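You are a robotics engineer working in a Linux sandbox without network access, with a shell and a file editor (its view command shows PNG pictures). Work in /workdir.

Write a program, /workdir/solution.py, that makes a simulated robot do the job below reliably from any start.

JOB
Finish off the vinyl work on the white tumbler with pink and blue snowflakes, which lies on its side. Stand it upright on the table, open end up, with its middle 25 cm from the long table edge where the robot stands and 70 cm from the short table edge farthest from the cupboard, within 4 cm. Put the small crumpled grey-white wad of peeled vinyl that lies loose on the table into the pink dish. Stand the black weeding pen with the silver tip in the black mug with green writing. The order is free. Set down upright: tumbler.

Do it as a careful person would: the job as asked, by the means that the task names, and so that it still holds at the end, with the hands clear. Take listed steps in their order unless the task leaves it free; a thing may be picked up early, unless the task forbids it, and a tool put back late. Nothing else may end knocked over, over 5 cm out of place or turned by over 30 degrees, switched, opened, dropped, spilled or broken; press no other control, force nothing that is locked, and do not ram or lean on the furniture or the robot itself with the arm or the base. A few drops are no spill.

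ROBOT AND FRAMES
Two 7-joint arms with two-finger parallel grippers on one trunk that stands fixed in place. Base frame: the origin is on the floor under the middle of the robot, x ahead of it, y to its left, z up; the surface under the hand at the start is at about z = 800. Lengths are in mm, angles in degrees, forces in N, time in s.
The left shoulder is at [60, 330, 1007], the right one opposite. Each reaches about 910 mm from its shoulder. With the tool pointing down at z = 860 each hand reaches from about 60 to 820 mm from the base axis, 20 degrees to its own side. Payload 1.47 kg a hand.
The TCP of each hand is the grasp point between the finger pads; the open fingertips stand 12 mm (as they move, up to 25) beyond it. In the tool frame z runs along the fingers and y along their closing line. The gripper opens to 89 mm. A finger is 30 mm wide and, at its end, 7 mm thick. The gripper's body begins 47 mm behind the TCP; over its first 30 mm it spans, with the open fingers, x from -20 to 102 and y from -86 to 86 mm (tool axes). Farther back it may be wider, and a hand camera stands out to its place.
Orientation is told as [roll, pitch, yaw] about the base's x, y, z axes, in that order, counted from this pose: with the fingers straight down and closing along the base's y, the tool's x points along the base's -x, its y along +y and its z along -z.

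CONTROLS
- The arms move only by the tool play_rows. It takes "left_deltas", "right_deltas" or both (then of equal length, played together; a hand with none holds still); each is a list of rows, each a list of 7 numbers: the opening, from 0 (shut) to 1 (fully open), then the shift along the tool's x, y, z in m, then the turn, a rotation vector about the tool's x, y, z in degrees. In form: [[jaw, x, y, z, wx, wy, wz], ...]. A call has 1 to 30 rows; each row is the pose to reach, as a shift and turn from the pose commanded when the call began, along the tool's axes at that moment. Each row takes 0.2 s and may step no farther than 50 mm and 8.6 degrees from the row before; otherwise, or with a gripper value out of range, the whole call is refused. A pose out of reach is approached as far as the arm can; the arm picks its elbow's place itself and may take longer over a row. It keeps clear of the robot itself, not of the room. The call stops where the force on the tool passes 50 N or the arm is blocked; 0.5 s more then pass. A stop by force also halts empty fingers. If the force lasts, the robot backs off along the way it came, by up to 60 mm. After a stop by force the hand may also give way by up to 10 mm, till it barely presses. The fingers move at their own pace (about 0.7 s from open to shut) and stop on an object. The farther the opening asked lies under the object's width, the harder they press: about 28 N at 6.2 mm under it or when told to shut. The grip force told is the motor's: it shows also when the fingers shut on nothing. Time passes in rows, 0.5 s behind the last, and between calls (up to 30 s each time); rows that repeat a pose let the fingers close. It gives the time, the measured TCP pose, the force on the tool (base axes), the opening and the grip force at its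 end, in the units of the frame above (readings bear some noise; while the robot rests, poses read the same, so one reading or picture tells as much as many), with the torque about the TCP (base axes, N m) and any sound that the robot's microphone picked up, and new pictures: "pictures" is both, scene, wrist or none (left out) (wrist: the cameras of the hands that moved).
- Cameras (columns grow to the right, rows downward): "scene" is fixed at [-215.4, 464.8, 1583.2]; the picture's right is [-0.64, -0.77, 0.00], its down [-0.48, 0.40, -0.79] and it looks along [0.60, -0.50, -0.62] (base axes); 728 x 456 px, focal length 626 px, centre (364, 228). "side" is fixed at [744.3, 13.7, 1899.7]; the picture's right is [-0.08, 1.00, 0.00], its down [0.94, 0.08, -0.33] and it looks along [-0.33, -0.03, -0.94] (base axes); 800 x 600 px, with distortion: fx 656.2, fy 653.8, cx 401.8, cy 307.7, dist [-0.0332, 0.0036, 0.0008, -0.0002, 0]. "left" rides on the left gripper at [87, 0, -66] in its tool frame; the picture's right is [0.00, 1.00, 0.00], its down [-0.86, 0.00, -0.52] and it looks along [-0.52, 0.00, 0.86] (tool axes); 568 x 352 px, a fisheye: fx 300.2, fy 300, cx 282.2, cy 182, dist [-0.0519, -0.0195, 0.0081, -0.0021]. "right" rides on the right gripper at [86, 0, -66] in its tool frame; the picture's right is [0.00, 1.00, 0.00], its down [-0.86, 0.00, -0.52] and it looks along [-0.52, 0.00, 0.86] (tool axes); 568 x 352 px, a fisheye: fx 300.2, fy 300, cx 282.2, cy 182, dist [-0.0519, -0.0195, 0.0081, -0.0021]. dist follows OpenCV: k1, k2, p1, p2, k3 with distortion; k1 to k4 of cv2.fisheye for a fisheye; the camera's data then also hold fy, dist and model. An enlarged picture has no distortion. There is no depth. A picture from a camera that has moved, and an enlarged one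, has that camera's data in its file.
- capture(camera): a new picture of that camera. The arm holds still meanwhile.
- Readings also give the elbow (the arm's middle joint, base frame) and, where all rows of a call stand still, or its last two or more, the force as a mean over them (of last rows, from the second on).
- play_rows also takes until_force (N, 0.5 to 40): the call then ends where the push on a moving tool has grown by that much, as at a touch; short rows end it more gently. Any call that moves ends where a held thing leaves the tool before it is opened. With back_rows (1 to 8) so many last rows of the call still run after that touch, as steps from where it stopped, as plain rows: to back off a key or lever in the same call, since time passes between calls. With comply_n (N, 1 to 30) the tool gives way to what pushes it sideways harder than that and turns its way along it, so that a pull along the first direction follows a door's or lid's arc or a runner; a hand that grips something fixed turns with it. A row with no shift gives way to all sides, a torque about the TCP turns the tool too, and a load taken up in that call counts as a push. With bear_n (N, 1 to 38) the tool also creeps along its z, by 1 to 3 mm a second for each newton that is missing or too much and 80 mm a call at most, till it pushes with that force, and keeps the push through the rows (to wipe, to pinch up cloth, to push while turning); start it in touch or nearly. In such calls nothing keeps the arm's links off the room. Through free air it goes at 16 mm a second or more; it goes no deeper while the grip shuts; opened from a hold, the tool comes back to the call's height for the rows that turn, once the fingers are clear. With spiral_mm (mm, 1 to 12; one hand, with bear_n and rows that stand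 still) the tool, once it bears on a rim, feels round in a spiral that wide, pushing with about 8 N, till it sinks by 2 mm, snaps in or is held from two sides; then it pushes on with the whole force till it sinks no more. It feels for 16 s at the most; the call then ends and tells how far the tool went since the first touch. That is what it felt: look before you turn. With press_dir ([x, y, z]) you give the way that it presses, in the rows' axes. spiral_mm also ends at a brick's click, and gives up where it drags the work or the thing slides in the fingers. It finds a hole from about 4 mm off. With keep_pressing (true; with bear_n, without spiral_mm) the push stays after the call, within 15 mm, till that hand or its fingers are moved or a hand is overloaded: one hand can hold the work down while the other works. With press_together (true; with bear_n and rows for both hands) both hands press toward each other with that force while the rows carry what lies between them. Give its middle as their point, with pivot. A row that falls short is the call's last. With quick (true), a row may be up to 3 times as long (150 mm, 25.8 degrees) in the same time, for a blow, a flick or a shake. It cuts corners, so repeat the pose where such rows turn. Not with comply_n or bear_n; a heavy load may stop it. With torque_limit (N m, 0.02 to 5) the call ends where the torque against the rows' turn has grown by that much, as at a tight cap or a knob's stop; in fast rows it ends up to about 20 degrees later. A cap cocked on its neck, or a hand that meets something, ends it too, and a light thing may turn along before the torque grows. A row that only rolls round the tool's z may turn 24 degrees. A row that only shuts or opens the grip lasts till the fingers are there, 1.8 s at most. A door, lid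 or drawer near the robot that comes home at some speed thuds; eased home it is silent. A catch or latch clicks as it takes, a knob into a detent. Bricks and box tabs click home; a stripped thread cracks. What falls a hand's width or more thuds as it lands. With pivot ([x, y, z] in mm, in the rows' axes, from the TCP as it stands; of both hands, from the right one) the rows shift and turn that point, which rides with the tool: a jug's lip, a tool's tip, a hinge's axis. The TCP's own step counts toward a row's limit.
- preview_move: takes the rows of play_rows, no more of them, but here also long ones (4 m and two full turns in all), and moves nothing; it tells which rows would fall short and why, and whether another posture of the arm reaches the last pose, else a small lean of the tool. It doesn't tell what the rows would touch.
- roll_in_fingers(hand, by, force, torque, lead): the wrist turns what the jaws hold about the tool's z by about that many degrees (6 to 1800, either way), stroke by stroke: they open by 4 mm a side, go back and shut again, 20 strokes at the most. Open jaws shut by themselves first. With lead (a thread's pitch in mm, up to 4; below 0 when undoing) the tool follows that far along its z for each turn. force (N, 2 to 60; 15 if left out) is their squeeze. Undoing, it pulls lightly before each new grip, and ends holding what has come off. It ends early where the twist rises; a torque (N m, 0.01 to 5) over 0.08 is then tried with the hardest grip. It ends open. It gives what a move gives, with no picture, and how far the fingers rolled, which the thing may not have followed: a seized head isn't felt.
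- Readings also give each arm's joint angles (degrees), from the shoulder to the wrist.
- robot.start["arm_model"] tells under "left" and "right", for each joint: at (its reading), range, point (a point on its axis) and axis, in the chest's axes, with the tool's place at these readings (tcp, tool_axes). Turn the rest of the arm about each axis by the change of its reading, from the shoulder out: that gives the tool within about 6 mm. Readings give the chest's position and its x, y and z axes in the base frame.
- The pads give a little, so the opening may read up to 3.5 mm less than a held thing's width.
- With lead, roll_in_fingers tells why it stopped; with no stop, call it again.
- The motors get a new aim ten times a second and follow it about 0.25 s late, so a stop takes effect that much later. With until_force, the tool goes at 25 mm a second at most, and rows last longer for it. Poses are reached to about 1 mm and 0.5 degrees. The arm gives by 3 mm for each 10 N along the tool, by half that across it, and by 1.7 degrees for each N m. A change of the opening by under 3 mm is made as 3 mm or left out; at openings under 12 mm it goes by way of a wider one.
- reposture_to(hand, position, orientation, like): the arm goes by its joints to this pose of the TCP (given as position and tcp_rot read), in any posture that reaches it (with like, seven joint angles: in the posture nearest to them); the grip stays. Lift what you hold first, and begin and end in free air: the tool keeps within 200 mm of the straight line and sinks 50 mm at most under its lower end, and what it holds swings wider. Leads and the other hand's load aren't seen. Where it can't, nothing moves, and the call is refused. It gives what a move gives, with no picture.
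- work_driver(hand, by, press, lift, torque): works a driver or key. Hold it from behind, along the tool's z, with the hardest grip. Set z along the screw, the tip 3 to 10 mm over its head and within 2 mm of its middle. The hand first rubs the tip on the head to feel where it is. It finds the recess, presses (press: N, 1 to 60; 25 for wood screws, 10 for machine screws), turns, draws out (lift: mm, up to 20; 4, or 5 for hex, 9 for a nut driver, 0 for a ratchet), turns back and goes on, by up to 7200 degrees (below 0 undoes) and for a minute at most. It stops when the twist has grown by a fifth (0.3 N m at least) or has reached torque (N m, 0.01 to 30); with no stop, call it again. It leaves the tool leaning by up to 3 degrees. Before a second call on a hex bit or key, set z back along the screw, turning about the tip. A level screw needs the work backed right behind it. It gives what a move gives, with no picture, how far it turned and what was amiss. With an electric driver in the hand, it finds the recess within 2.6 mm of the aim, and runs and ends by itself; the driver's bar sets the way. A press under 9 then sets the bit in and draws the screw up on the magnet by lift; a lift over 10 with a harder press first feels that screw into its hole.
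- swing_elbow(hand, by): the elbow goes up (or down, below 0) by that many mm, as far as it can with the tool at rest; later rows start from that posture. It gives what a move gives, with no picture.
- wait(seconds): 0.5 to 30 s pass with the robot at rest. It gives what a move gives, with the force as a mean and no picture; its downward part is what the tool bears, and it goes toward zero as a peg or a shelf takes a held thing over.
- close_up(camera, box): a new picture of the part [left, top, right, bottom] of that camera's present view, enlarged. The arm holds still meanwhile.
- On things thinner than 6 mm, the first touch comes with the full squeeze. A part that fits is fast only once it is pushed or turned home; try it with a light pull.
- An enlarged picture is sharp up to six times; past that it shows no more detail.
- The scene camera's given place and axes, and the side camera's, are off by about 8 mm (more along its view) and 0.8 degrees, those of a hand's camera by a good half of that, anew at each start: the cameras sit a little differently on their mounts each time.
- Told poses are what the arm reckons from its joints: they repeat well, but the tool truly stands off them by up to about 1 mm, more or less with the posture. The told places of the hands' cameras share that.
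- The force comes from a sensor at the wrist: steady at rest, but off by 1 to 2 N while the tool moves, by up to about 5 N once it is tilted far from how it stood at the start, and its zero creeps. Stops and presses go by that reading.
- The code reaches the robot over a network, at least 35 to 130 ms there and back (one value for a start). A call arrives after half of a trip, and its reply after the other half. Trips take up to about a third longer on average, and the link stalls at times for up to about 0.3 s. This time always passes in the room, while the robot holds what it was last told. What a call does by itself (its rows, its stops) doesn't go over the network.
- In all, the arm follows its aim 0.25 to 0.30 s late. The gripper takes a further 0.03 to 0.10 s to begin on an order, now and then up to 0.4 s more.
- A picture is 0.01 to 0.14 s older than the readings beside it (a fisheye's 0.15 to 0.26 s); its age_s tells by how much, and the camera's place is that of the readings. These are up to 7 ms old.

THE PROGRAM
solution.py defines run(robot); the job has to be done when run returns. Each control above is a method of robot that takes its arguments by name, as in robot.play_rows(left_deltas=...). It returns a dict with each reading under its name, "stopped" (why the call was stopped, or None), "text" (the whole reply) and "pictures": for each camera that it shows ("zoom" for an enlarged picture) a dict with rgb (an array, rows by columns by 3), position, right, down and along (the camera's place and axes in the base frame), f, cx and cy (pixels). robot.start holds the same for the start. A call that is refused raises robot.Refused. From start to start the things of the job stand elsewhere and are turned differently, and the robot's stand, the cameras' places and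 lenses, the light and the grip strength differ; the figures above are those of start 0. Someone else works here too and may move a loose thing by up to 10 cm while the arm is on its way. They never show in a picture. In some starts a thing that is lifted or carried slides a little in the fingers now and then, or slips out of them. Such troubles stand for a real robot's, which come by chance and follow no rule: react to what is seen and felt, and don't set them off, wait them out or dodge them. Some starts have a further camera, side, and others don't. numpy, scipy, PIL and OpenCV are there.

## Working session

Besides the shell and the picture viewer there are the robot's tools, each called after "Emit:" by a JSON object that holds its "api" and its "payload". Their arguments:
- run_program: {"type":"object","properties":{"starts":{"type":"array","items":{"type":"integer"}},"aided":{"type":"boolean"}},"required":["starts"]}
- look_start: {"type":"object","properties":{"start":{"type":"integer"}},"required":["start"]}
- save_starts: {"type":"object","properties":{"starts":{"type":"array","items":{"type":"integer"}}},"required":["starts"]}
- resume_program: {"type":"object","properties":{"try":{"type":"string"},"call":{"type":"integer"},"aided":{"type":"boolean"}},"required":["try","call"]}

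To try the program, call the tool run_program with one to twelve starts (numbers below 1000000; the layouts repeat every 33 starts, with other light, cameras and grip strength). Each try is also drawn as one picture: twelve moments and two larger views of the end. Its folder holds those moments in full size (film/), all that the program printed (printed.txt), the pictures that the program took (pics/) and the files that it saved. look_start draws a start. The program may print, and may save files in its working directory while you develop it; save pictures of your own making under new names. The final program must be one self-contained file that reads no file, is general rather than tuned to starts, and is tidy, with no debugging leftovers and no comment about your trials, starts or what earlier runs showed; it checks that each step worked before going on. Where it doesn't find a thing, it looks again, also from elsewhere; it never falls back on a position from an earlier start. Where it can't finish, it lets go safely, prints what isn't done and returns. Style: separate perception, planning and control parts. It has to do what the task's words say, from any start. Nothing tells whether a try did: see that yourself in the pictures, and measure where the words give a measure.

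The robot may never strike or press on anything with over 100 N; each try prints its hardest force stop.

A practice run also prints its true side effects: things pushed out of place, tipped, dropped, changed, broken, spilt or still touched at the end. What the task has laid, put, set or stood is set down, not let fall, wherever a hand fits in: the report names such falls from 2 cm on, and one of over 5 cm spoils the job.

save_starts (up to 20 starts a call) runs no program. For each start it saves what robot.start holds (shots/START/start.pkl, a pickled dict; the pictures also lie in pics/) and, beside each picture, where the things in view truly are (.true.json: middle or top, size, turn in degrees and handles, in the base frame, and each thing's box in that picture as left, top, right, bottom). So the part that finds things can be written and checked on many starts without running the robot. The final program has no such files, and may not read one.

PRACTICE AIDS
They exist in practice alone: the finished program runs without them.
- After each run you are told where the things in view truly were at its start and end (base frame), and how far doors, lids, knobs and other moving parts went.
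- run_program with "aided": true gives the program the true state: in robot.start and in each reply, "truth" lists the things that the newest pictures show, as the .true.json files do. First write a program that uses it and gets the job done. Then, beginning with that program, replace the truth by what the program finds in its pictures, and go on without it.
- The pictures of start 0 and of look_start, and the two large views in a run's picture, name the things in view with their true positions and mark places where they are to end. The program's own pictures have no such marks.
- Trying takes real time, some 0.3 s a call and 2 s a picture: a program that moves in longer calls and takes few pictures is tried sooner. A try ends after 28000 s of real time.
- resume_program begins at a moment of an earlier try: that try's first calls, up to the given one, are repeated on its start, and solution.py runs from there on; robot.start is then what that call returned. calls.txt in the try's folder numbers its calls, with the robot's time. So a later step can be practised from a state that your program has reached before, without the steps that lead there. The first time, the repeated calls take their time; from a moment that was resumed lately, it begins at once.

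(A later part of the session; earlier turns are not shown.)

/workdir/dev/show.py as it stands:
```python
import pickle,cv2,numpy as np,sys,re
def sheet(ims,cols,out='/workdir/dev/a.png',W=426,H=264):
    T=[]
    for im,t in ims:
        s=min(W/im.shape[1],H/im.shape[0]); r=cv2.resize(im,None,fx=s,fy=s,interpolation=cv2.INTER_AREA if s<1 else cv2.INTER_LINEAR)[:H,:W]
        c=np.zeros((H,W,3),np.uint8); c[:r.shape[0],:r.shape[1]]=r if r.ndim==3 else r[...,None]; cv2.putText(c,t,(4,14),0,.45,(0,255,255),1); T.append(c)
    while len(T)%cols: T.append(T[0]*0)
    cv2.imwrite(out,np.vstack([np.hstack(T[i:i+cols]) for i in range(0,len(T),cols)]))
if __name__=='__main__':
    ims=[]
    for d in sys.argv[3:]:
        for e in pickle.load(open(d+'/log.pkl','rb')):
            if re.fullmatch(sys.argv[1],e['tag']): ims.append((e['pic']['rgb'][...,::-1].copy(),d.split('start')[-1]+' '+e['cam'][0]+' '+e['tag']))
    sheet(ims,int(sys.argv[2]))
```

```bash
cd /workdir; sed -n '120,260p' runs/029_start50/trace.txt | cut -c1-210 | grep -v '^     IN'
```

```text
  # 119 174.5 play r 3 [425.0, 44.6, 1003.5] F [0.0, -0.5, 0.1] w 88.8 0.1 
VIEW 23 right check/wad/is_in_place/look_into_dish/dish/examine bler[638,163,837]-112/90 wad[385,71,806]-51/0 dish[416,33,815]46/0 pen[248,9,807]-90/90 mug[469,-137,844]86/0 wad[426,44,811]46/0
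VIEW 24 right check/wad/is_in_place/look_into_dish/dish/examine/zoom
find_dish -> [416.9  32.  801.7] (0.94) 
dish_contents -> (([426.4  43.  811.7]) ()) ((0.98 0.01) ()) 
is_in_place wad -> False  4.5s
===== wad
VIEW 25 right wad/prepare/look_into_dish/dish/examine bler[638,163,837]-112/90 wad[385,71,806]-51/0 dish[416,33,815]46/0 pen[248,9,807]-90/90 mug[469,-137,844]86/0 wad[426,44,811]46/0
VIEW 26 right wad/prepare/look_into_dish/dish/examine/zoom
find_dish -> [416.9  32.  801.7] (0.95) 
dish_contents -> (([425.9  42.5 811.7]) ()) ((0.98 0.03) ()) 
  # 125 177.5 play r 8 [349.3, 77.8, 986.4] F [0.2, -1.4, -0.1] w 88.8 0.2 
VIEW 27 right prepare/wad/examine bler[638,163,837]-112/90 wad[385,71,806]-51/0 dish[416,33,815]46/0 pen[248,9,807]-90/90 mug[469,-137,844]86/0 wad[426,44,811]46/0
VIEW 28 right prepare/wad/examine/zoom
find_wad -> None (0.039 0.007) 
find_wad -> [190.5  57.6 807.7] (0.027 0.025) 
  # 129 180.1 play r 8 [263.0, 17.9, 971.7] F [0.8, -1.5, 0.4] w 88.8 0.0 
VIEW 29 right prepare/wad/examine bler[638,163,837]-112/90 wad[385,71,806]-51/0 dish[416,33,815]46/0 pen[248,9,807]-90/90 mug[469,-137,844]86/0 wad[426,44,811]46/0
VIEW 30 right prepare/wad/examine/zoom
find_wad -> None (0.02 0.017) 
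find_wad -> [370.   55.6 807.7] (0.026 0.007) 
  # 133 182.0 play r 4 [252.7, 10.9, 1114.2] F [0.4, -1.2, 0.1] w 88.8 0.0 
  # 134 186.2 repo r 0 [330.2, 47.9, 1113.9] F [-0.5, -0.5, -0.2] w 88.8 0.2 
  # 136 187.9 play r 5 [330.3, 47.6, 986.1] F [-0.7, -0.5, 0.3] w 88.8 0.1 
VIEW 31 right prepare/wad/examine bler[638,163,837]-112/90 wad[385,71,806]-51/0 dish[416,33,815]46/0 pen[248,9,807]-90/90 mug[469,-137,844]86/0 wad[426,44,811]46/0
VIEW 32 right prepare/wad/examine/zoom
find_wad -> None (0.012 0.011) 
find_wad -> [432.5 -87.4 807.7] (0.026 0.011) 
  # 140 189.8 play r 4 [331.0, 47.7, 1113.8] F [-0.6, -0.3, 0.1] w 88.8 0.0 
  # 141 191.9 repo r 0 [440.8, -81.9, 1111.1] F [-0.4, -0.4, -0.1] w 88.8 0.0 
  # 143 193.4 play r 4 [442.0, -81.6, 991.2] F [-0.4, 0.0, -0.2] w 88.8 0.0 
VIEW 33 right prepare/wad/examine bler[638,163,837]-112/90 wad[385,71,806]-51/0 dish[416,33,815]46/0 pen[248,9,807]-90/90 mug[469,-137,844]86/0 wad[426,44,811]46/0
VIEW 34 right prepare/wad/examine/zoom
find_wad -> None (0.026 0.002) 
find_wad -> [ 471.  -339.9  807.7] (0.076 0.037) 
  # 147 195.2 play r 4 [440.9, -81.5, 1111.9] F [-0.3, -0.6, -0.1] w 88.8 0.0 
  # 148 197.8 repo r 0 [472.5, -330.3, 1112.1] F [0.0, -0.7, -0.3] w 88.8 0.1 
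  # 150 199.2 play r 4 [473.4, -329.1, 990.8] F [0.3, -0.5, 0.2] w 88.8 0.1 
VIEW 35 right prepare/wad/examine bler[638,163,837]-112/90 wad[385,71,806]-51/0 dish[416,33,815]46/0 pen[248,9,807]-90/90 mug[469,-137,844]86/0
VIEW 36 right prepare/wad/examine/zoom
find_wad -> None (0.001 0) 
find_wad -> None (0.012 0.007) 
VIEW 37 left prepare/wad/sweep
VIEW 38 right prepare/wad/sweep
  # 156 204.8 play r 22 [339.5, -599.5, 1140.7] F [-0.5, 0.4, 0.2] w 88.8 0.1 
  # 158 208.4 play l 11 [365.4, 201.4, 1080.4] F [-0.2, 0.4, 0.3] w 88.8 0.0 
VIEW 39 left prepare/wad/sweep
  # 161 210.2 play l 5 [530.1, 224.6, 1101.9] F [-0.5, 0.2, 0.2] w 88.8 0.0 
VIEW 40 left prepare/wad/sweep
  # 164 212.7 play l 5 [579.8, 378.7, 1101.3] F [0.0, 0.6, -0.1] w 88.8 0.0 
VIEW 41 left prepare/wad/sweep
  # 167 214.7 play l 6 [379.2, 424.7, 1100.8] F [-0.5, 0.3, -0.1] w 88.8 0.1 
VIEW 42 left prepare/wad/sweep
  # 170 217.5 play l 6 [379.7, 425.7, 1111.7] F [0.2, -0.2, 0.1] w 88.8 0.0 
  # 171 219.2 repo l 0 [384.1, 782.1, 1125.2] F [0.4, 0.5, -0.5] w 88.8 0.0 
  # 173 221.0 play l 6 [384.5, 781.0, 1126.8] F [0.1, 0.3, 0.0] w 88.8 0.1 
VIEW 43 left prepare/wad/sweep
  # 176 222.8 play l 5 [340.9, 598.8, 1139.5] F [0.0, 0.0, -0.2] w 88.8 0.1 
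  # 178 226.5 play r 11 [364.6, -200.7, 1080.6] F [-0.7, -0.8, 0.0] w 88.8 0.0 
VIEW 44 right prepare/wad/sweep
  # 181 229.2 play r 6 [434.7, -176.8, 1113.2] F [-0.7, -0.7, 0.1] w 88.8 0.0 
  # 182 230.6 repo r 0 [520.9, -227.4, 1110.8] F [-0.2, -0.1, 0.1] w 88.8 0.1 
  # 184 232.5 play r 6 [530.2, -225.3, 1102.7] F [-0.3, -0.2, 0.2] w 88.8 0.2 
VIEW 45 right prepare/wad/sweep
  # 187 234.2 play r 5 [578.1, -380.4, 1099.5] F [-0.7, 0.1, -0.2] w 88.8 0.1 
VIEW 46 right prepare/wad/sweep
  # 190 236.2 play r 6 [380.4, -424.3, 1101.2] F [-0.2, -0.2, 0.2] w 88.8 0.0 
VIEW 47 right prepare/wad/sweep
  # 193 238.2 play r 6 [380.9, -424.4, 1111.4] F [-0.3, 0.1, 0.3] w 88.8 0.1 
  # 194 240.1 repo r 0 [383.9, -781.5, 1125.6] F [-0.7, 0.8, 0.2] w 88.8 0.0 
  # 196 242.1 play r 6 [384.7, -782.0, 1124.3] F [-0.4, 0.8, -0.1] w 88.8 0.0 
VIEW 48 right prepare/wad/sweep
find_wad -> [ 672.  -662.   807.7] (0.046 0.045) 1.1s
  # 199 247.0 play r 15 [682.0, -667.2, 992.7] F [-0.6, 0.3, 0.4] w 88.8 0.0 
VIEW 49 right prepare/wad/examine bler[638,163,837]-112/90 wad[385,71,806]-51/0 dish[416,33,815]46/0 pen[248,9,807]-90/90 mug[469,-137,844]86/0
VIEW 50 right prepare/wad/examine/zoom
find_wad -> [ 665.7 -651.   807.7] (0.116 0.084) 
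  # 203 249.7 play r 8 [494.0, -565.1, 1111.8] F [-0.2, 0.2, 0.4] w 88.8 0.0 
  # 204 252.8 repo r 0 [475.0, -508.0, 1110.8] F [-0.1, 0.3, 0.0] w 88.8 0.1 
  # 206 255.2 play r 8 [650.9, -564.9, 968.6] F [-0.2, 0.3, -0.2] w 88.8 0.1 
VIEW 51 right prepare/wad/examine/lies_on_table bler[638,163,837]-112/90 wad[385,71,806]-51/0 dish[416,33,815]46/0 pen[248,9,807]-90/90 mug[469,-137,844]86/0
VIEW 52 right prepare/wad/examine/lies_on_table/zoom
find_wad -> [ 673.2 -658.5  807.7] (0.116 0.1) 
lies_on_table -> False  7.5s
find_wad -> [550.  230.  807.7] (0.045 0.033) 
  # 210 262.2 play r 25 [339.3, -601.5, 1138.8] F [-0.3, 0.1, -0.2] w 88.8 0.0 
  # 212 266.5 play l 18 [524.2, 261.7, 985.6] F [-0.6, 0.3, -0.1] w 88.8 0.0 
VIEW 53 left prepare/wad/examine bler[638,163,837]-112/90 wad[385,71,806]-51/0 dish[416,33,815]46/0 pen[248,9,807]-90/90 mug[469,-137,844]86/0 wad[426,44,811]46/0
VIEW 54 left prepare/wad/examine/zoom
find_wad -> None (0.008 0.003) 
find_wad -> [308.   27.  807.7] (0.054 0.054) 
  # 216 268.6 play l 4 [523.2, 261.8, 1114.3] F [-0.5, 0.1, -0.2] w 88.8 0.0 
  # 217 270.6 repo l 0 [314.5, 18.9, 1111.7] F [-0.1, 0.0, -0.1] w 88.8 0.1 
  # 219 272.1 play l 4 [315.1, 19.5, 990.9] F [-0.3, -0.1, 0.2] w 88.8 0.1 
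VIEW 55 left prepare/wad/examine bler[638,163,837]-112/90 wad[385,71,806]-51/0 dish[416,33,815]46/0 pen[248,9,807]-90/90 mug[469,-137,844]86/0 wad[426,44,811]46/0
VIEW 56 left prepare/wad/examine/zoom
find_wad -> None (0.013 0.009) 
find_wad -> None (0.02 0.008) 
  # 223 274.3 play l 5 [314.2, 20.0, 1111.8] F [-0.2, 0.2, -0.1] w 88.8 0.1 
  # 224 277.2 repo l 0 [273.1, 7.1, 1114.4] F [-0.1, 0.3, -0.3] w 88.8 0.1 
  # 226 278.8 play l 5 [272.2, 7.3, 985.3] F [-0.4, 0.6, 0.2] w 88.8 0.0 
VIEW 57 left prepare/wad/examine bler[638,163,837]-112/90 wad[385,71,806]-51/0 dish[416,33,815]46/0 pen[248,9,807]-90/90 mug[469,-137,844]86/0 wad[426,44,811]46/0
VIEW 58 left prepare/wad/examine/zoom
find_wad -> None (0.021 0.007) 
find_wad -> None (0.019 0.007) 
  # 230 280.7 play l 4 [272.0, 7.9, 1114.5] F [-0.3, 0.7, -0.4] w 88.8 0.2 
  # 231 285.6 repo l 0 [334.7, 57.6, 1113.6] F [-0.1, -0.5, -0.1] w 88.8 0.2 
  # 233 287.3 play l 5 [334.0, 57.0, 986.8] F [0.1, -0.5, 0.2] w 88.8 0.0 
VIEW 59 left prepare/wad/examine bler[638,163,837]-112/90 wad[385,71,806]-51/0 dish[416,33,815]46/0 pen[248,9,807]-90/90 mug[469,-137,844]86/0 wad[426,44,811]46/0
VIEW 60 left prepare/wad/examine/zoom
find_wad -> None (0.025 0.015) 
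find_wad -> None (0.023 0.018) 
find_wad -> [370.   16.  807.7] (0.033 0.031) 1.1s
  # 237 290.4 play l 4 [334.4, 57.3, 1113.7] F [-0.2, -0.7, 0.0] w 88.8 0.1 
  # 238 293.2 repo l 0 [377.7, 8.3, 1111.9] F [-0.4, 0.1, 0.6] w 88.8 0.0 
  # 240 294.7 play l 4 [376.7, 8.9, 990.3] F [-0.5, 0.1, 0.4] w 88.8 0.1 
VIEW 61 left prepare/wad/examine bler[638,163,837]-112/90 wad[385,71,806]-51/0 dish[416,33,815]46/0 pen[248,9,807]-90/90 mug[469,-137,844]86/0 wad[426,44,811]46/0
VIEW 62 left prepare/wad/examine/zoom
find_wad -> None (0.011 0.003) 
find_wad -> None (0.023 0.011) 
  # 244 296.7 play l 4 [376.3, 9.0, 1111.9] F [-0.4, 0.3, 0.0] w 88.8 0.1 
  # 245 299.5 repo l 0 [331.3, 5.5, 1113.6] F [-0.4, 0.3, 0.0] w 88.8 0.0 
  # 247 301.2 play l 5 [336.4, -7.6, 986.9] F [0.0, 0.3, 0.0] w 88.8 0.2 
VIEW 63 left prepare/wad/examine bler[638,163,837]-112/90 wad[385,71,806]-51/0 dish[416,33,815]46/0 pen[248,9,807]-90/90 mug[469,-137,844]86/0 wad[426,44,811]46/0
VIEW 64 left prepare/wad/examine/zoom
find_wad -> None (0.01 0.004) 
find_wad -> None (0.017 0.011) 
  # 251 303.3 play l 5 [330.5, 6.5, 1112.8] F [-0.3, 0.4, 0.2] w 88.8 0.0 
  # 252 308.1 repo l 0 [381.6, 54.7, 1114.3] F [-0.6, -0.7, 0.3] w 88.8 0.0 
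  # 254 309.8 play l 5 [392.5, 48.3, 986.3] F [-0.2, -0.4, 0.2] w 88.8 0.2 
VIEW 65 left prepare/wad/examine bler[638,163,837]-112/90 wad[385,71,806]-51/0 dish[416,33,815]46/0 pen[248,9,807]-90/90 mug[469,-137,844]86/0 wad[426,44,811]46/0
VIEW 66 left prepare/wad/examine/zoom
find_wad -> None (0.01 0.01) 
find_wad -> [434.  -88.  807.7] (0.031 0.027) 
  # 258 311.8 play l 4 [459.7, -56.1, 985.8] F [0.1, -0.8, 0.4] w 88.8 0.1 
VIEW 67 left prepare/wad/examine bler[638,163,837]-112/90 wad[385,71,806]-51/0 dish[416,33,815]46/0 pen[248,9,807]-90/90 mug[469,-137,844]86/0 wad[426,44,811]46/0
VIEW 68 left prepare/wad/examine/zoom
find_wad -> None (0.029 0.003) 
find_wad -> [ 541.5 -165.   807.7] (0.028 0.027) 
  # 262 314.1 play l 6 [538.5, -123.7, 987.9] F [-0.2, -0.1, 0.5] w 88.8 0.0 
VIEW 69 left prepare/wad/examine bler[638,163,837]-112/90 wad[385,71,806]-51/0 dish[416,33,815]46/0 pen[248,9,807]-90/90 mug[469,-137,844]86/0 wad[426,44,811]46/0
```

```bash
cd /workdir; cat src/22_find.py; cat dev/v.py; cat dev/o.py
```

```text
def ring_kernel(grid, inner, outer):
    size = int(outer / grid.step)
    radius = np.hypot(*(np.indices((2 * size + 1,) * 2) - size)) * grid.step
    kernel = np.float32((radius >= inner) & (radius <= outer))
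    return kernel / kernel.sum()


def kernel_mean(values, seen, kernel, least=0.5):
    """Mean under a kernel over the seen cells; NaN where less than `least` of it is seen."""
    def spread(image):
        return cv2.filter2D(np.float32(image), -1, kernel, borderType=cv2.BORDER_CONSTANT)
    share = spread(seen)
    return np.where(share > least, spread(values * seen) / (share + 1e-6), np.nan)


def peaks(score, grid, z, least, apart, count):
    """The places of the highest peaks of a map, with their heights."""
    score, found = np.nan_to_num(score, nan=-1.0).astype(np.float32), []
    while len(found) < count and score.max() > least:
        cell = best_cell(score)
        found.append((float(score.max()), grid.place(cell, z)))
        cv2.circle(score, (int(cell[1]), int(cell[0])), int(apart / grid.step), -1.0, -1)
    return found


def find_dish(views, grid, scene):
    z = scene.table_z

    def pale_pink(view):
        colour, seen = view.map(grid, z + DISH_HEIGHT)
        red = redness(colour)
        return (ramp(red, 0.07, 0.17) * ramp(red, 0.55, 0.4) * ramp(blueness(colour), -0.03, 0.03)
                * ramp(lightness(colour), 0.25, 0.45)), seen
    pink, seen = pooled(views, grid, z + DISH_HEIGHT, pale_pink)

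    def ring(inner, outer):
        return kernel_mean(pink, seen, ring_kernel(grid, DISH_RADIUS + inner, DISH_RADIUS + outer))
    score = (ring(-54.0, -2.0) + ring(-6.0, 0.0) - ring(0.0, 6.0) - ring(3.0, 16.0)) / 2
    find_dish.info = [round(s,2) for s,_ in peaks(score, grid, z, 0.0, 100.0, 2)]
    found = peaks(score, grid, z, 0.45, 100.0, 1)
    return Dish(found[0][1]) if found else None


def roughness(colour, step):
    """How fast the lightness changes, per mm."""
    rows, columns = np.gradient(blur(np.log(lightness(colour)), max(0.6 / step, 0.5)), step)
    return np.hypot(rows, columns)


def speckle(image, step, width):
    """How fast an image changes in the direction in which it changes least, per mm."""
    rows, columns = np.gradient(image, step)
    a, b, c = (blur(product, width / step) for product in (rows ** 2, columns ** 2, rows * columns))
    strongest = (a + b) / 2 + np.hypot((a - b) / 2, c)
    return np.sqrt(np.maximum(a + b - 1.15 * strongest, 0.0))


def dish_contents(view, dish):
    """The pink and the grey wads that lie in the dish."""
    grid = Grid.around(dish.centre, DISH_RADIUS, 0.5)
    z = dish.centre[2] + DISH_FLOOR + WAD_HEIGHT / 2
    colour, seen = view.map(grid, z)
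    seen &= np.linalg.norm((grid.points(z) - dish.centre)[..., :2], axis=-1) < DISH_RADIUS - 10.0
    if not seen.any():
        return [], []
    red = redness(blur(colour, 1.5))
    red /= max(np.percentile(red[seen], 75), 0.1)
    crumpled = ramp(blur(roughness(colour, grid.step), 1.5 / grid.step), 0.03, 0.06)
    kernel = ring_kernel(grid, 0.0, 7.0)
    scores = [kernel_mean(crumpled * tinted, seen, kernel) for tinted in (red > 1.2, red < 0.45)]
    dish_contents.info=[[round(s,2) for s, centre in peaks(score, grid, z, 0.0, 16.0, 2)] for score in scores]
    return [[Wad(centre) for _, centre in peaks(score, grid, z, 0.3, 16.0, 3)] for score in scores]


def mug_evidence(views, centres):
    """How well each place shows a black wall, a light inside and light stone around."""
    sums, weights = np.zeros((3, len(centres))), np.zeros((3, len(centres)))
    angles = np.arange(-60.0, 61.0, 30.0)
    for view in views:
        dark = blur(darkness(view.colour), 1.0)
        toward = view.position - (centres + MUG_HEIGHT / 2 * UP)
        slant = np.hypot(toward[:, 0], toward[:, 1]) / np.linalg.norm(toward, axis=1)
        facing = np.degrees(np.arctan2(toward[:, 1], toward[:, 0]))[:, None]
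        wall = np.concatenate([MUG_RADIUS * heading(facing + angles) + height * UP
                               for height in (15.0, 45.0, 72.0)], axis=1)
        inside = np.concatenate([radius * heading(facing + np.arange(0.0, 360.0, 45.0))
                                 for radius in (15.0, 35.0)], axis=1) + MUG_HEIGHT * UP
        around = (MUG_RADIUS + 14.0) * heading(facing + np.arange(-90.0, 91.0, 30.0))
        nearness = 1.0 / np.maximum(view.pixel_size(centres), 1.0) ** 2
        for k, (points, weight) in enumerate(((wall, nearness * ramp(slant, 0.25, 0.5)),
                                              (inside, nearness), (around, nearness))):
            values, seen = view.sample(centres[:, None] + points, dark)
            sums[k] += (values * seen).mean(axis=1) * weight
            weights[k] += seen.mean(axis=1) * weight
    wall, inside, around = sums / (weights + 1e-9)
    return np.where(weights.min(axis=0) > 0.05, wall * (1.0 - inside) * (1.0 - 0.7 * around), 0.0)


def lip_strength(views, centres):
    """How clearly a thin bright ring of the mug's size shows around each centre."""
    ring = heading(np.arange(0.0, 360.0, 7.5))
    total, count = 0.0, 0.0
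    for view in views:
        size = float(view.pixel_size(centres.mean(axis=0)))
        light = blur(np.log(lightness(view.colour)), max(0.5, 0.7 / size))
        gap = max(1.2, 0.8 * size)
        (inner, _), (lip, seen), (outer, _) = (
            view.sample(centres[:, None] + (MUG_RADIUS + offset * gap) * ring, light)
            for offset in (-3.5, -1.0, 1.0))
        contrast = np.tanh((lip - outer) / 0.25) + np.tanh((lip - inner) / 0.15)
        weight = seen / max(size, 0.7) ** 2
        total = total + (contrast / 2 * weight).sum(axis=1)
        count = count + weight.sum(axis=1)
    return total / (count + 1.0)


def fit_rim(views, guess):
    """The mug's place near a guess, by its rim, and how sharply the rim shows."""
    centres = Grid.around(guess, 16.0, 1.0).points(guess[2]).reshape(-1, 3)
    strength = lip_strength(views, centres + MUG_HEIGHT * UP)
    return centres[np.argmax(strength)], strength.max()


def find_handle(views, centre, scene):
    """The bearing at which all views show something black beside the mug."""
    angles = np.arange(-180.0, 180.0, 4.0)
    bow = np.array([[56.0, 73.0], [65.0, 70.0], [70.0, 60.0], [70.0, 48.0], [68.0, 36.0]])
    points = centre + heading(angles)[:, None] * bow[:, :1] + bow[:, 1:] * UP
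    total, count = np.zeros(len(angles)), np.zeros(len(angles))
    for view in views:
        values, seen = view.sample(points, darkness(view.colour))
        seen &= scene.inside_table(view.behind(points, scene.table_z)) > 3.0
        toward = unit((view.position - centre) * [1, 1, 0])
        slant = level_distance(view.position, centre) / (view.position[2] - centre[2])
        beside = (np.abs(np.cross(toward, heading(angles))[:, 2]) > 0.75) | (slant < 0.2)
        weight = seen * beside[:, None] / max(float(view.pixel_size(centre)), 0.7) ** 2
        total += (values * weight).sum(axis=1)
        count += weight.sum(axis=1)
    score = ndimage.gaussian_filter1d(total / (count + 0.1), 1.0, mode="wrap")
    best = angles[np.argmax(score)]
    rival = score[np.abs(wrap(angles - best)) > 25.0].max()
    find_handle.info = (round(score.max(),2), round(rival,2), best)
    return float(best) if score.max() > max(0.5, rival + 0.2) else None


def find_mug(views, grid, scene):
    z = scene.table_z
    coarse = grid.at_step(8.0)
    score = mug_evidence(views, coarse.points(z).reshape(-1, 3)).reshape(coarse.shape)
    score *= scene.inside_table(coarse.points(z)) > 15.0
    best = (0.0, None)
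    find_mug.info = []
    for evidence, guess in peaks(score, coarse, z, 0.3, 60.0, 3):
        centre, rim = fit_rim(views, guess)
        find_mug.info.append((round(evidence,2), round(rim,2)))
        best = max(best, (evidence * rim, centre), key=lambda entry: entry[0])
    return Mug(best[1], find_handle(views, best[1], scene)) if best[0] > 0.16 else None


def bare_table(view, grid, z, scene, without):
    """Marks the cells that lie on the table and that no known thing hides from the view."""
    free = np.uint8(scene.inside_table(view.behind(grid.points(z), scene.table_z)) > 2.0)
    things = scene.things(without) + scene.look_alikes
    for outline in (outline for thing in things for outline in thing.outlines()):
        cells = grid.cell(view.behind(outline, z))[:, ::-1]
        cv2.fillConvexPoly(free, cv2.convexHull(np.int32(np.clip(cells, -2e4, 2e4))), 0)
    return free > 0


def find_wad(views, grid, scene):
    """The likeliest small crumpled grey thing on bare table."""
    z = scene.table_z + WAD_HEIGHT / 2 - 1.0
    core, patch = ring_kernel(grid, 0.0, WAD_RADIUS + 0.5), ring_kernel(grid, 0.0, 4.5)
    around = np.round(19.0 / grid.step * heading(np.arange(0.0, 360.0, 22.5))[:, :2]).astype(int)

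    def crumpled(view):
        colour, seen = view.map(grid, z)
        seen &= bare_table(view, grid, z, scene, "wad")
        size = np.maximum(view.pixel_size(grid.points(z)), 0.8)
        rough = np.minimum(roughness(colour, grid.step) * size, 0.2)
        smooth = blur(colour, 2.0 / grid.step)
        foreign = np.maximum(ramp(saturation(smooth), 0.2, 0.35), ramp(lightness(smooth), 0.3, 0.2))
        patches = np.nan_to_num(kernel_mean(rough + 0.1 * foreign, seen, patch))
        score = (kernel_mean(rough * (1.0 - foreign), seen, core, 0.7)
                 - np.max([np.roll(patches, shift, (0, 1)) for shift in around], axis=0))
        return score, np.isfinite(score)
    score, seen = pooled(views, grid, z, crumpled)
    score *= seen & in_reach(grid.points(z))
    found = peaks(score, grid, z, 0.045 if grid.step < 1.0 else 0.025, 30.0, 1)
    find_wad.info = [round(s,3) for s,_ in peaks(score, grid, z, 0.0, 30.0, 2)]
    return Wad(found[0][1] + UP) if found else None


def find_wad_under_rim(view, scene):
    """The wad in the shade beside the dish's foot."""
    z, centre = scene.table_z + WAD_HEIGHT / 2, scene.dish.centre
    grid = Grid.around(centre, DISH_RADIUS + 30.0, 0.5)
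    colour, seen = view.map(grid, z)
    seen &= bare_table(view, grid, z, scene, "wad")
    crumpled = speckle(blur(np.log(lightness(colour) + 0.1), 1.2), grid.step, 2.0)
    score = kernel_mean(np.minimum(crumpled, 0.1), seen, ring_kernel(grid, 0.0, WAD_RADIUS), 0.6)
    score *= np.linalg.norm((grid.points(z) - centre)[..., :2], axis=-1) < DISH_RADIUS + 12.0
    found = peaks(score, grid, z, 0.03, 30.0, 1)
    find_wad_under_rim.info = peaks(score, grid, z, 0.0, 30.0, 1)
    return Wad(found[0][1]) if found else None


import sys,pickle; sys.path.insert(0,'/workdir/dev')
from show import sheet
ims=[]
for a in sys.argv[2:]:
    d,idx=a.split(':'); L=pickle.load(open(f'/workdir/runs/{d}/log.pkl','rb'))
    for i in map(int,idx.split(',')): ims.append((L[i]['pic']['rgb'][...,::-1].copy(),f"{d[-7:]} {i} {L[i]['cam'][0]} {L[i]['tag'][-28:]}"))
sheet(ims,int(sys.argv[1]))
exec(open('/workdir/dev/d.py').read())
def runs(pat): return sorted(glob.glob('/workdir/runs/'+pat),key=lambda d:(d.split('/')[-1][:3],int(sn(d))))
def calof(d):
    m,z,e=pickle.load(open(d+'/cal.pkl','rb')); return {s:Camera(s,*c) for s,c in m.items()},Scene(z,*e)
def vs(d,pat,m):
    V=[]
    for i,e in enumerate(pickle.load(open(d+'/log.pkl','rb'))):
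        if re.fullmatch(pat,e['tag']):
            v=View(e['pic'],m[e['cam']],read_pose(e['st'],e['cam']),e['st'][e['cam']+'_grip_width']); v.i=i; v.tag=e['tag']; v.truth=e['st'].get('truth',[]); v.raw=e['pic']['rgb']; V.append(v)
    return V
```

```bash
cd /workdir; awk 'NR>260' runs/029_start50/trace.txt | grep -v '^     IN' | grep -v '^  #' | sed -E 's/ bler.*(wad\[[^]]*\][-0-9\/]*) dish(\[[^]]*\]).*/ \1 dish\2/' | grep -n -A60 -m1 'sees_wad_under' | cut -c1-150 | tail -75; echo ......;  grep -v '^     IN' runs/029_start50/trace.txt | grep -v '^  #' | sed -E 's/ bler.*(wad\[[^]]*\][-0-9\/]*) dish(\[[^]]*\]).*/ \1 dish\2/' | tail -45 | cut -c1-150
```

```text
78:VIEW 115 left free_wad/sees_wad_under_rim wad[385,71,806]-51/0 dish[416,33,815]
79-VIEW 116 left free_wad/sees_wad_under_rim/zoom
80-find_wad_under_rim -> [388.7  76.  807.7] ((0.0433 [388.7  76.  807.7])) 
81-sees_wad_under_rim -> True  4.4s
82-nudge -> (left (P[378.1  94.3 917.1] x30 z0 t0 P[378.1  94.3 847.1] x30 z0 t0 P[392.7  69.2 847.1] x30 z0 t0))  
83-===== wad
84-VIEW 117 left wad/prepare/look_into_dish/dish/examine wad[385,71,806]-51/0 dish[423,20,815]
85-VIEW 118 left wad/prepare/look_into_dish/dish/examine/zoom
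86-find_dish -> [421.3  18.7 801.7] (0.96) 
87-dish_contents -> (([432.3  30.7 811.7]) ()) ((0.96 0.01) ()) 
88-VIEW 119 left prepare/wad/examine wad[385,71,806]-51/0 dish[423,20,815]
89-VIEW 120 left prepare/wad/examine/zoom
90-find_wad -> [382.5  73.9 807.7] (0.084 0.004) 
91-VIEW 121 left prepare/wad/examine/lies_on_table wad[385,71,806]-51/0 dish[423,20,815]
92-VIEW 122 left prepare/wad/examine/lies_on_table/zoom
93-find_wad -> None () 
94-VIEW 123 left prepare/wad/examine/lies_on_table wad[385,71,806]-51/0 dish[423,20,815]
95-VIEW 124 left prepare/wad/examine/lies_on_table/zoom
96-find_wad -> None () 
97-VIEW 125 left prepare/wad/examine/lies_on_table wad[385,71,806]-51/0 dish[423,20,815]
98-VIEW 126 left prepare/wad/examine/lies_on_table/zoom
99-find_wad -> None (0.003) 
100-VIEW 127 left prepare/wad/examine/lies_on_table wad[385,71,806]-51/0 dish[423,20,815]
101-VIEW 128 left prepare/wad/examine/lies_on_table/zoom
102-find_wad -> [379.5  71.4 807.7] (0.09) 
103-lies_on_table -> True  36.4s
104-pick wad -> (right Grasp P[378.   81.7 828.5] x-60 z0 t0 o38)  2.8s
105-VIEW 129 right take wad[385,71,806]-51/0 dish[423,20,815]
106-find_wad -> None (0.02) 
107-SETBACK Setback('the wad is no longer where it was')
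108-VIEW 130 right check/wad/is_in_place/look_into_dish/dish/examine wad[385,71,806]-51/0 dish[423,20,815]
109-VIEW 131 right check/wad/is_in_place/look_into_dish/dish/examine/zoom
110-find_dish -> [424.   18.7 801.7] (0.94) 
111-dish_contents -> (([433.5  30.7 811.7]) ()) ((0.98 0.03) ()) 
112-is_in_place wad -> False  6.3s
113-===== wad
114-VIEW 132 right wad/prepare/look_into_dish/dish/examine wad[385,71,806]-51/0 dish[423,20,815]
115-VIEW 133 right wad/prepare/look_into_dish/dish/examine/zoom
116-find_dish -> [424.   18.7 801.7] (0.94) 
117-dish_contents -> (([433.5  30.7 811.7]) ()) ((0.98 0.03) ()) 
118-VIEW 134 right prepare/wad/examine wad[385,71,806]-51/0 dish[423,20,815]
119-VIEW 135 right prepare/wad/examine/zoom
120-find_wad -> [386.6  70.8 807.7] (0.077 0.002) 
121-VIEW 136 right prepare/wad/examine/lies_on_table wad[385,71,806]-51/0 dish[423,20,815]
122-VIEW 137 right prepare/wad/examine/lies_on_table/zoom
123-find_wad -> None (0.017 0.003) 
124-VIEW 138 right prepare/wad/examine/lies_on_table wad[385,71,806]-51/0 dish[423,20,815]
125-VIEW 139 right prepare/wad/examine/lies_on_table/zoom
126-find_wad -> None (0.002 0) 
127-VIEW 140 right prepare/wad/examine/lies_on_table wad[385,71,806]-51/0 dish[423,20,815]
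128-VIEW 141 right prepare/wad/examine/lies_on_table/zoom
129-find_wad -> None (0.004) 
130-VIEW 142 right prepare/wad/examine/lies_on_table wad[385,71,806]-51/0 dish[423,20,815]
131-VIEW 143 right prepare/wad/examine/lies_on_table/zoom
132-find_wad -> None () 
133-lies_on_table -> False  30.1s
134-VIEW 144 left prepare/wad/sweep
135-VIEW 145 right prepare/wad/sweep
136-VIEW 146 left prepare/wad/sweep
137-VIEW 147 left prepare/wad/sweep
138-VIEW 148 left prepare/wad/sweep
......
VIEW 201 right prepare/wad/sweep
VIEW 202 right prepare/wad/sweep
VIEW 203 right prepare/wad/sweep
find_wad -> [ 670.  -656.   807.7] (0.073 0.032) 1.5s
VIEW 204 right prepare/wad/examine wad[385,71,806]-51/0 dish[423,20,815]
VIEW 205 right prepare/wad/examine/zoom
find_wad -> [ 662.2 -599.6  807.7] (0.139 0.115) 
VIEW 206 right prepare/wad/examine wad[385,71,806]-51/0 dish[423,20,815]
VIEW 207 right prepare/wad/examine/zoom
find_wad -> [ 666.3 -648.2  807.7] (0.099 0.039) 
VIEW 208 right prepare/wad/examine wad[385,71,806]-51/0 dish[423,20,815]
VIEW 209 right prepare/wad/examine/zoom
find_wad -> [ 662.7 -602.2  807.7] (0.123 0.114) 
VIEW 210 right prepare/wad/examine wad[385,71,806]-51/0 dish[423,20,815]
VIEW 211 right prepare/wad/examine/zoom
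find_wad -> [ 666.3 -651.8  807.7] (0.118 0.04) 
VIEW 212 right prepare/wad/examine wad[385,71,806]-51/0 dish[423,20,815]
VIEW 213 right prepare/wad/examine/zoom
find_wad -> [ 662.7 -600.6  807.7] (0.125 0.114) 
find_wad -> [388.   70.  807.7] (0.032 0.029) 1.7s
VIEW 214 left prepare/wad/examine wad[385,71,806]-51/0 dish[423,20,815]
VIEW 215 left prepare/wad/examine/zoom
find_wad -> [385.4  70.  807.7] (0.075 0.006) 
VIEW 216 left prepare/wad/examine/lies_on_table wad[385,71,806]-51/0 dish[423,20,815]
VIEW 217 left prepare/wad/examine/lies_on_table/zoom
find_wad -> None () 
VIEW 218 left prepare/wad/examine/lies_on_table wad[385,71,806]-51/0 dish[423,20,815]
VIEW 219 left prepare/wad/examine/lies_on_table/zoom
find_wad -> [388.4  75.  807.7] (0.062 0.004) 
lies_on_table -> True  13.3s
pick wad -> (left Grasp P[380.9  77.8 828.5] x-60 z0 t0 o38)  3.9s
VIEW 220 left take wad[385,71,806]-51/0 dish[423,20,815]
find_wad -> None (0.018) 
SETBACK Setback('the wad is no longer where it was')
VIEW 221 left check/wad/is_in_place/look_into_dish/dish/examine wad[385,71,806]-51/0 dish[423,20,815]
VIEW 222 left check/wad/is_in_place/look_into_dish/dish/examine/zoom
find_dish -> [422.2  17.8 801.7] (0.96) 
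dish_contents -> (([433.2  30.3 811.7]) ()) ((0.97 0.02) ()) 
is_in_place wad -> False  4.6s
VIEW 223 left free_wad/sees_wad_under_rim wad[385,71,806]-51/0 dish[423,20,815]
VIEW 224 left free_wad/sees_wad_under_rim/zoom
find_wad_under_rim -> [383.2  70.8 807.7] ((0.0587 [383.2  70.8 807.7])) 
sees_wad_under_rim -> True  5.8s
nudge -> (left (P[426.8  89.6 917.1] x-4 z0 t0 P[426.8  89.6 847.1] x-4 z0 t0 P[425.   60.7 847.1] x-4 z0 t0))  
real 868.8619756698608
```

```bash
cd /workdir; python3 dev/v.py 3 029_start50:129,220,120,122,124,126,128,137,139
```

```text
(no output)
```

View /workdir/dev/a.png

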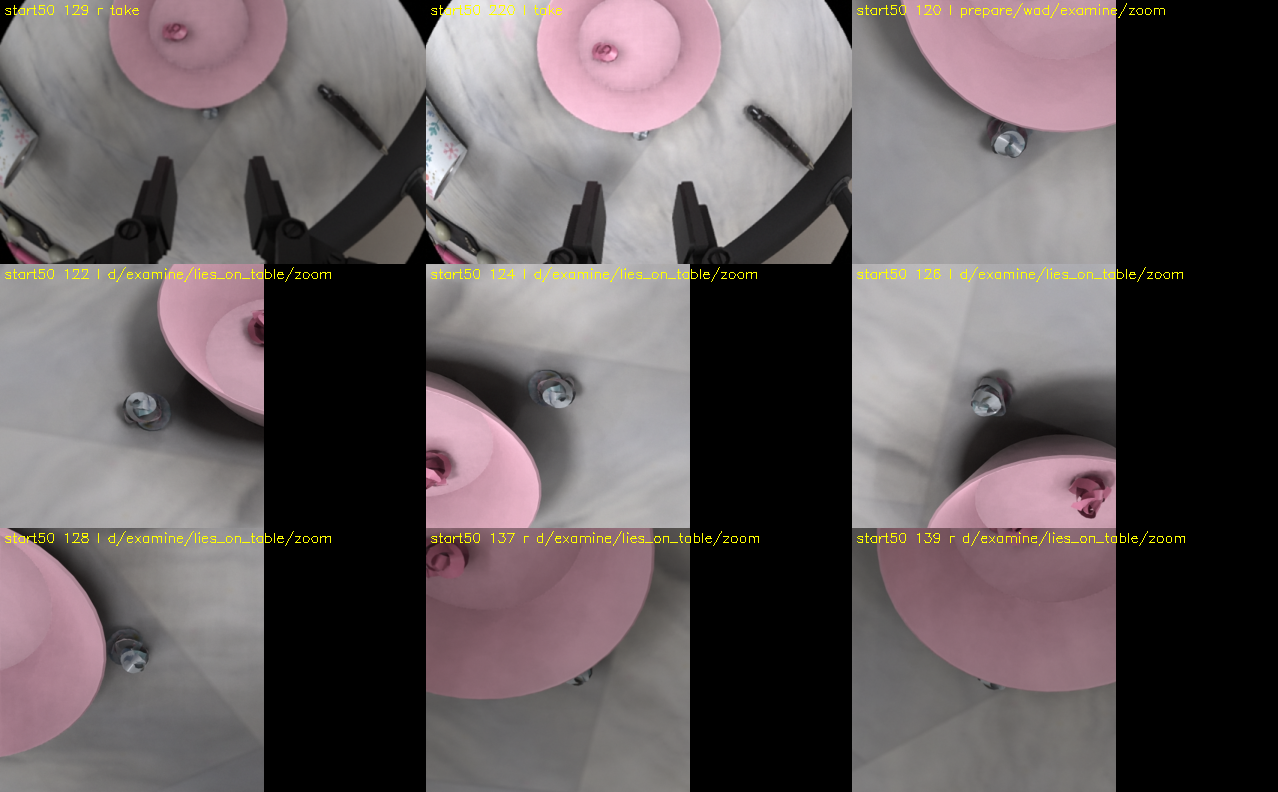

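```bash
cd /workdir; cat src/00_head.py src/10_things.py
```

```text
"""Finish the vinyl work: wad into the dish, pen into the mug, tumbler upright.

Parts: geometry helpers, perception (pictures to things), planning (things to
hand poses), control (hand poses to robot calls) and the job that ties them.
Lengths are in mm and angles in degrees, in the robot's base frame.
"""
import itertools
from dataclasses import dataclass, field

import cv2
import numpy as np
from scipy import ndimage
from scipy.optimize import least_squares
from scipy.spatial.transform import Rotation

SIDES = ("left", "right")
UP = np.array([0.0, 0.0, 1.0])

# The job.
FROM_LONG_EDGE = 250.0
FROM_SHORT_EDGE = 700.0
GOAL_TOLERANCE = 40.0

# The things.
NOMINAL_TABLE_Z = 800.0
TUMBLER_RADIUS, TUMBLER_LENGTH = 37.0, 205.0
TUMBLER_WRAP = 213.0  # with the vinyl that stands over its bottom
DISH_RADIUS, DISH_HEIGHT, DISH_FLOOR_RADIUS, DISH_FLOOR = 54.0, 30.0, 33.0, 4.0
MUG_RADIUS, MUG_HEIGHT, MUG_FLOOR, MUG_HANDLE_REACH = 43.5, 89.0, 12.0, 77.0
PEN_RADIUS, PEN_LENGTH, PEN_CONE = 6.0, 137.0, 24.0
WAD_RADIUS, WAD_HEIGHT = 8.5, 12.0

# The part of the room that is mapped, and the part in which the things are looked for.
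SURVEY_LOW, SURVEY_HIGH = (100.0, -800.0), (980.0, 1150.0)
REACH_LOW, REACH_HIGH = (130.0, -700.0), (860.0, 700.0)
LEFT_SHOULDER, DOWNWARD_REACH = (60.0, 330.0), 750.0

# The hand.
FULL_OPENING = 88.8
TOOL_DOWN = np.diag([-1.0, 1.0, -1.0])
CAMERA_PLACE = np.array([87.0, 0.0, -66.0])
CAMERA_TILT = 31.0


# ---------------------------------------------------------------------------
# Geometry
# ---------------------------------------------------------------------------

def other_side(side):
    return "right" if side == "left" else "left"


def unit(vector):
    vector = np.asarray(vector, float)
    return vector / np.linalg.norm(vector)


def heading(angle):
    """Level unit vector (or vectors) at the given angle from the base's x."""
    angle = np.radians(angle)
    return np.stack([np.cos(angle), np.sin(angle), np.zeros_like(angle)], -1)


def bearing(vector):
    return float(np.degrees(np.arctan2(vector[1], vector[0])))


def wrap(angle):
    return (angle + 180.0) % 360.0 - 180.0


def level_distance(a, b):
    return float(np.hypot(a[0] - b[0], a[1] - b[1]))


def at_height(point, z):
    return np.array([point[0], point[1], z], float)


def in_reach(points):
    x, y = LEFT_SHOULDER
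    return np.hypot(points[..., 0] - x, np.abs(points[..., 1]) - y) < DOWNWARD_REACH


def turn_about(axis, angle):
    return cv2.Rodrigues(np.asarray(axis, float) * np.radians(angle))[0]


def turn_between(first, second):
    """Rotation vector (degrees, base axes) that takes one frame to the other."""
    return Rotation.from_matrix(second @ first.T).as_rotvec(degrees=True)


def tool_axes(yaw, tilt=0.0):
    """Fingers down with the camera toward `yaw`, then tipped toward the camera."""
    return turn_about(UP, yaw + 180.0) @ turn_about([0, 1, 0], tilt) @ TOOL_DOWN


@dataclass
class Pose:
    """Place and axes (as columns) of a tool."""
    p: np.ndarray
    axes: np.ndarray

    def shifted(self, shift):
        return Pose(self.p + shift, self.axes)

    def backed(self, distance):
        return self.shifted(-distance * self.axes[:, 2])

    def to_base(self, points):
        return self.p + np.asarray(points) @ self.axes.T

    def to_tool(self, points):
        return (np.asarray(points) - self.p) @ self.axes

    def distance_to(self, other):
        return float(np.linalg.norm(other.p - self.p))

    def angle_to(self, other):
        return float(np.linalg.norm(turn_between(self.axes, other.axes)))

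    def steps_to(self, other, length, angle):
        """Poses along the straight way to `other`, no farther apart than given."""
        shift, turn = other.p - self.p, turn_between(self.axes, other.axes)
        count = max(1, int(np.ceil(max(np.linalg.norm(shift) / length,
                                       np.linalg.norm(turn) / angle))))
        return [Pose(self.p + shift * k / count, turn_about(turn, k / count) @ self.axes)
                for k in range(1, count + 1)]


def read_pose(readings, side):
    turn = Rotation.from_euler("xyz", readings[f"{side}_tcp_rot"], degrees=True)
    return Pose(np.array(readings[f"{side}_position"], float), turn.as_matrix() @ TOOL_DOWN)


# ---------------------------------------------------------------------------
# What is known of the table and the things on it
# ---------------------------------------------------------------------------

def hoops(centres, axis, radius):
    """Points on circles of a radius around each of the centres."""
    across = unit(np.cross(axis, [0.1, 0.7, 0.7] if abs(axis[0]) > 0.5 else [1.0, 0.0, 0.0]))
    ring = heading(np.arange(0.0, 360.0, 20.0))[:, :2] @ [across, np.cross(axis, across)]
    return (np.reshape(centres, (-1, 1, 3)) + radius * ring).reshape(-1, 3)


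@dataclass
class Rod:
    """The tumbler or the pen: `axis` runs from the end that is to stand."""
    foot: np.ndarray
    axis: np.ndarray
    length: float
    radius: float

    def at(self, distance):
        return self.foot + np.multiply.outer(distance, self.axis)

    @property
    def centre(self):
        return self.at(self.length / 2)

    @property
    def lowest(self):
        ends = self.at(np.array([0.0, self.length]))
        return ends[:, 2].min() - self.radius * np.hypot(*self.axis[:2])

    @property
    def stands(self):
        return abs(self.axis[2]) > 0.7

    def reversed(self):
        return Rod(self.at(self.length), -self.axis, self.length, self.radius)

    def lying_on(self, table_z):
        """Where it would lie if it fell straight down."""
        axis = heading(bearing(self.axis))
        centre = at_height(self.centre, table_z + self.radius)
        return Rod(centre - self.length / 2 * axis, axis, self.length, self.radius)

    def centred(self):
        """In a tool's frame: as the closing fingers line it up between them."""
        return Rod(self.foot * [1, 0, 1], unit(self.axis * [1, 0, 1]), self.length, self.radius)

    def in_tool(self, pose):
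        return Rod(pose.to_tool(self.foot), self.axis @ pose.axes, self.length, self.radius)

    def in_base(self, pose):
        return Rod(pose.to_base(self.foot), pose.axes @ self.axis, self.length, self.radius)

    def spheres(self):
        count = int(self.length / self.radius) + 1
        centres = self.at(np.linspace(self.radius, self.length - self.radius, count))
        return np.c_[centres, np.full(count, self.radius)]

    def outlines(self):
        margin = 4.0 + 0.35 * self.radius
        ends = self.at(np.array([-margin, self.length + margin]))
        return [hoops(ends, self.axis, self.radius + 4.0)]

    def distance(self, points):
        along = (points - self.foot) @ self.axis
        beside = np.linalg.norm(points - self.at(along), axis=-1) - self.radius
        beyond = np.abs(along - self.length / 2) - self.length / 2
        return np.where((beside < 0) | (beyond < 0), np.maximum(beside, beyond),
                        np.hypot(beside, beyond))


def wall_distance(points, centre, low, high):
    """Distance to a round wall that runs from `low` to `high` (radius, height)."""
    offset = points - centre
    section = np.stack([np.hypot(offset[..., 0], offset[..., 1]), offset[..., 2]], -1) - low
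    span = np.subtract(high, low)
    share = np.clip(section @ span / (span @ span), 0.0, 1.0)
    return np.linalg.norm(section - share[..., None] * span, axis=-1)


@dataclass
class Wad:
    centre: np.ndarray

    def outlines(self):
        return [hoops(self.centre, UP, WAD_RADIUS + 3.0)]

    def distance(self, points):
        return np.linalg.norm(points - self.centre, axis=-1) - WAD_RADIUS


@dataclass
class Dish:
    """`centre` lies on the table; `scraps` are the wads that lie in the dish."""
    centre: np.ndarray
    scraps: list = field(default_factory=list)

    def moved_to(self, centre):
        return Dish(centre, [Wad(scrap.centre + centre - self.centre) for scrap in self.scraps])

    def outlines(self):
        return [np.vstack([hoops(self.centre, UP, DISH_FLOOR_RADIUS + 4.0),
                           hoops(self.centre + DISH_HEIGHT * UP, UP, DISH_RADIUS + 4.0)])]

    def distance(self, points):
        wall = wall_distance(points, self.centre, (DISH_FLOOR_RADIUS, 1.0),
                             (DISH_RADIUS - 1.0, DISH_HEIGHT - 1.0)) - 1.0
        return np.min([wall] + [scrap.distance(points) for scrap in self.scraps], axis=0)


@dataclass
class Mug:
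    """`centre` lies on the table; `handle` is the handle's bearing, if it was seen."""
    centre: np.ndarray
    handle: float = None

    def outlines(self):
        parts = [hoops([self.centre, self.centre + MUG_HEIGHT * UP], UP, MUG_RADIUS + 4.0)]
        if self.handle is not None:
            bow = [self.centre + reach * heading(self.handle) + height * UP
                   for reach in (MUG_RADIUS, MUG_HANDLE_REACH - 8.0) for height in (15.0, 80.0)]
            parts.append(hoops(bow, UP, 11.0))
        return parts

    def distance(self, points):
        radius = MUG_RADIUS - 2.0
        wall = wall_distance(points, self.centre, (radius, 0.0), (radius, MUG_HEIGHT - 2.0)) - 2.0
        radius = MUG_HANDLE_REACH - 16.0
        if self.handle is None:
            handle = wall_distance(points, self.centre, (radius, 0.0), (radius, 66.0)) - 16.0
        else:
            foot = self.centre + radius * heading(self.handle)
            handle = wall_distance(points, foot, (0.0, 0.0), (0.0, 66.0)) - 16.0
        return np.minimum(wall, handle)


@dataclass
class Scene:
    """All that is known; a thing that has not been found is None."""
    table_z: float = NOMINAL_TABLE_Z
    long_edge: tuple = None
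    short_edge: tuple = None
    clutter: object = None
    tumbler: Rod = None
    pen: Rod = None
    wad: Wad = None
    dish: Dish = None
    mug: Mug = None
    look_alikes: list = field(default_factory=list)
    wad_rolls_at: float = None  # the yaw of a pinch under which the wad began to roll

    def inside_table(self, points):
        """Distance from the nearer of the known edges (inward normal, offset)."""
        depths = [points @ edge[0] - edge[1] for edge in (self.long_edge, self.short_edge) if edge]
        return np.min(depths + [np.full(np.shape(points)[:-1], 1e3)], axis=0)

    def tumbler_goal(self):
        normals = np.array([self.long_edge[0][:2], self.short_edge[0][:2]])
        offsets = [self.long_edge[1] + FROM_LONG_EDGE, self.short_edge[1] + FROM_SHORT_EDGE]
        return at_height(np.linalg.solve(normals, offsets), self.table_z)

    def wad_is_under_rim(self):
        return (self.wad is not None and self.dish is not None
                and level_distance(self.wad.centre, self.dish.centre) < DISH_RADIUS + 12.0)

    def put_in_place(self, name, thing):
        """Notes the room that a thing takes up once it is where the job wants it."""
        if name == "wad":
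            self.wad = None
        elif name == "pen":
            self.pen = Rod(self.mug.centre, UP, MUG_FLOOR + PEN_LENGTH, MUG_RADIUS + 20.0)
        else:
            self.tumbler = Rod(at_height(thing.foot, self.table_z), UP, thing.length, thing.radius)

    def things(self, without=None):
        names = ("tumbler", "pen", "wad", "dish", "mug")
        return [getattr(self, name) for name in names
                if name != without and getattr(self, name) is not None]
```

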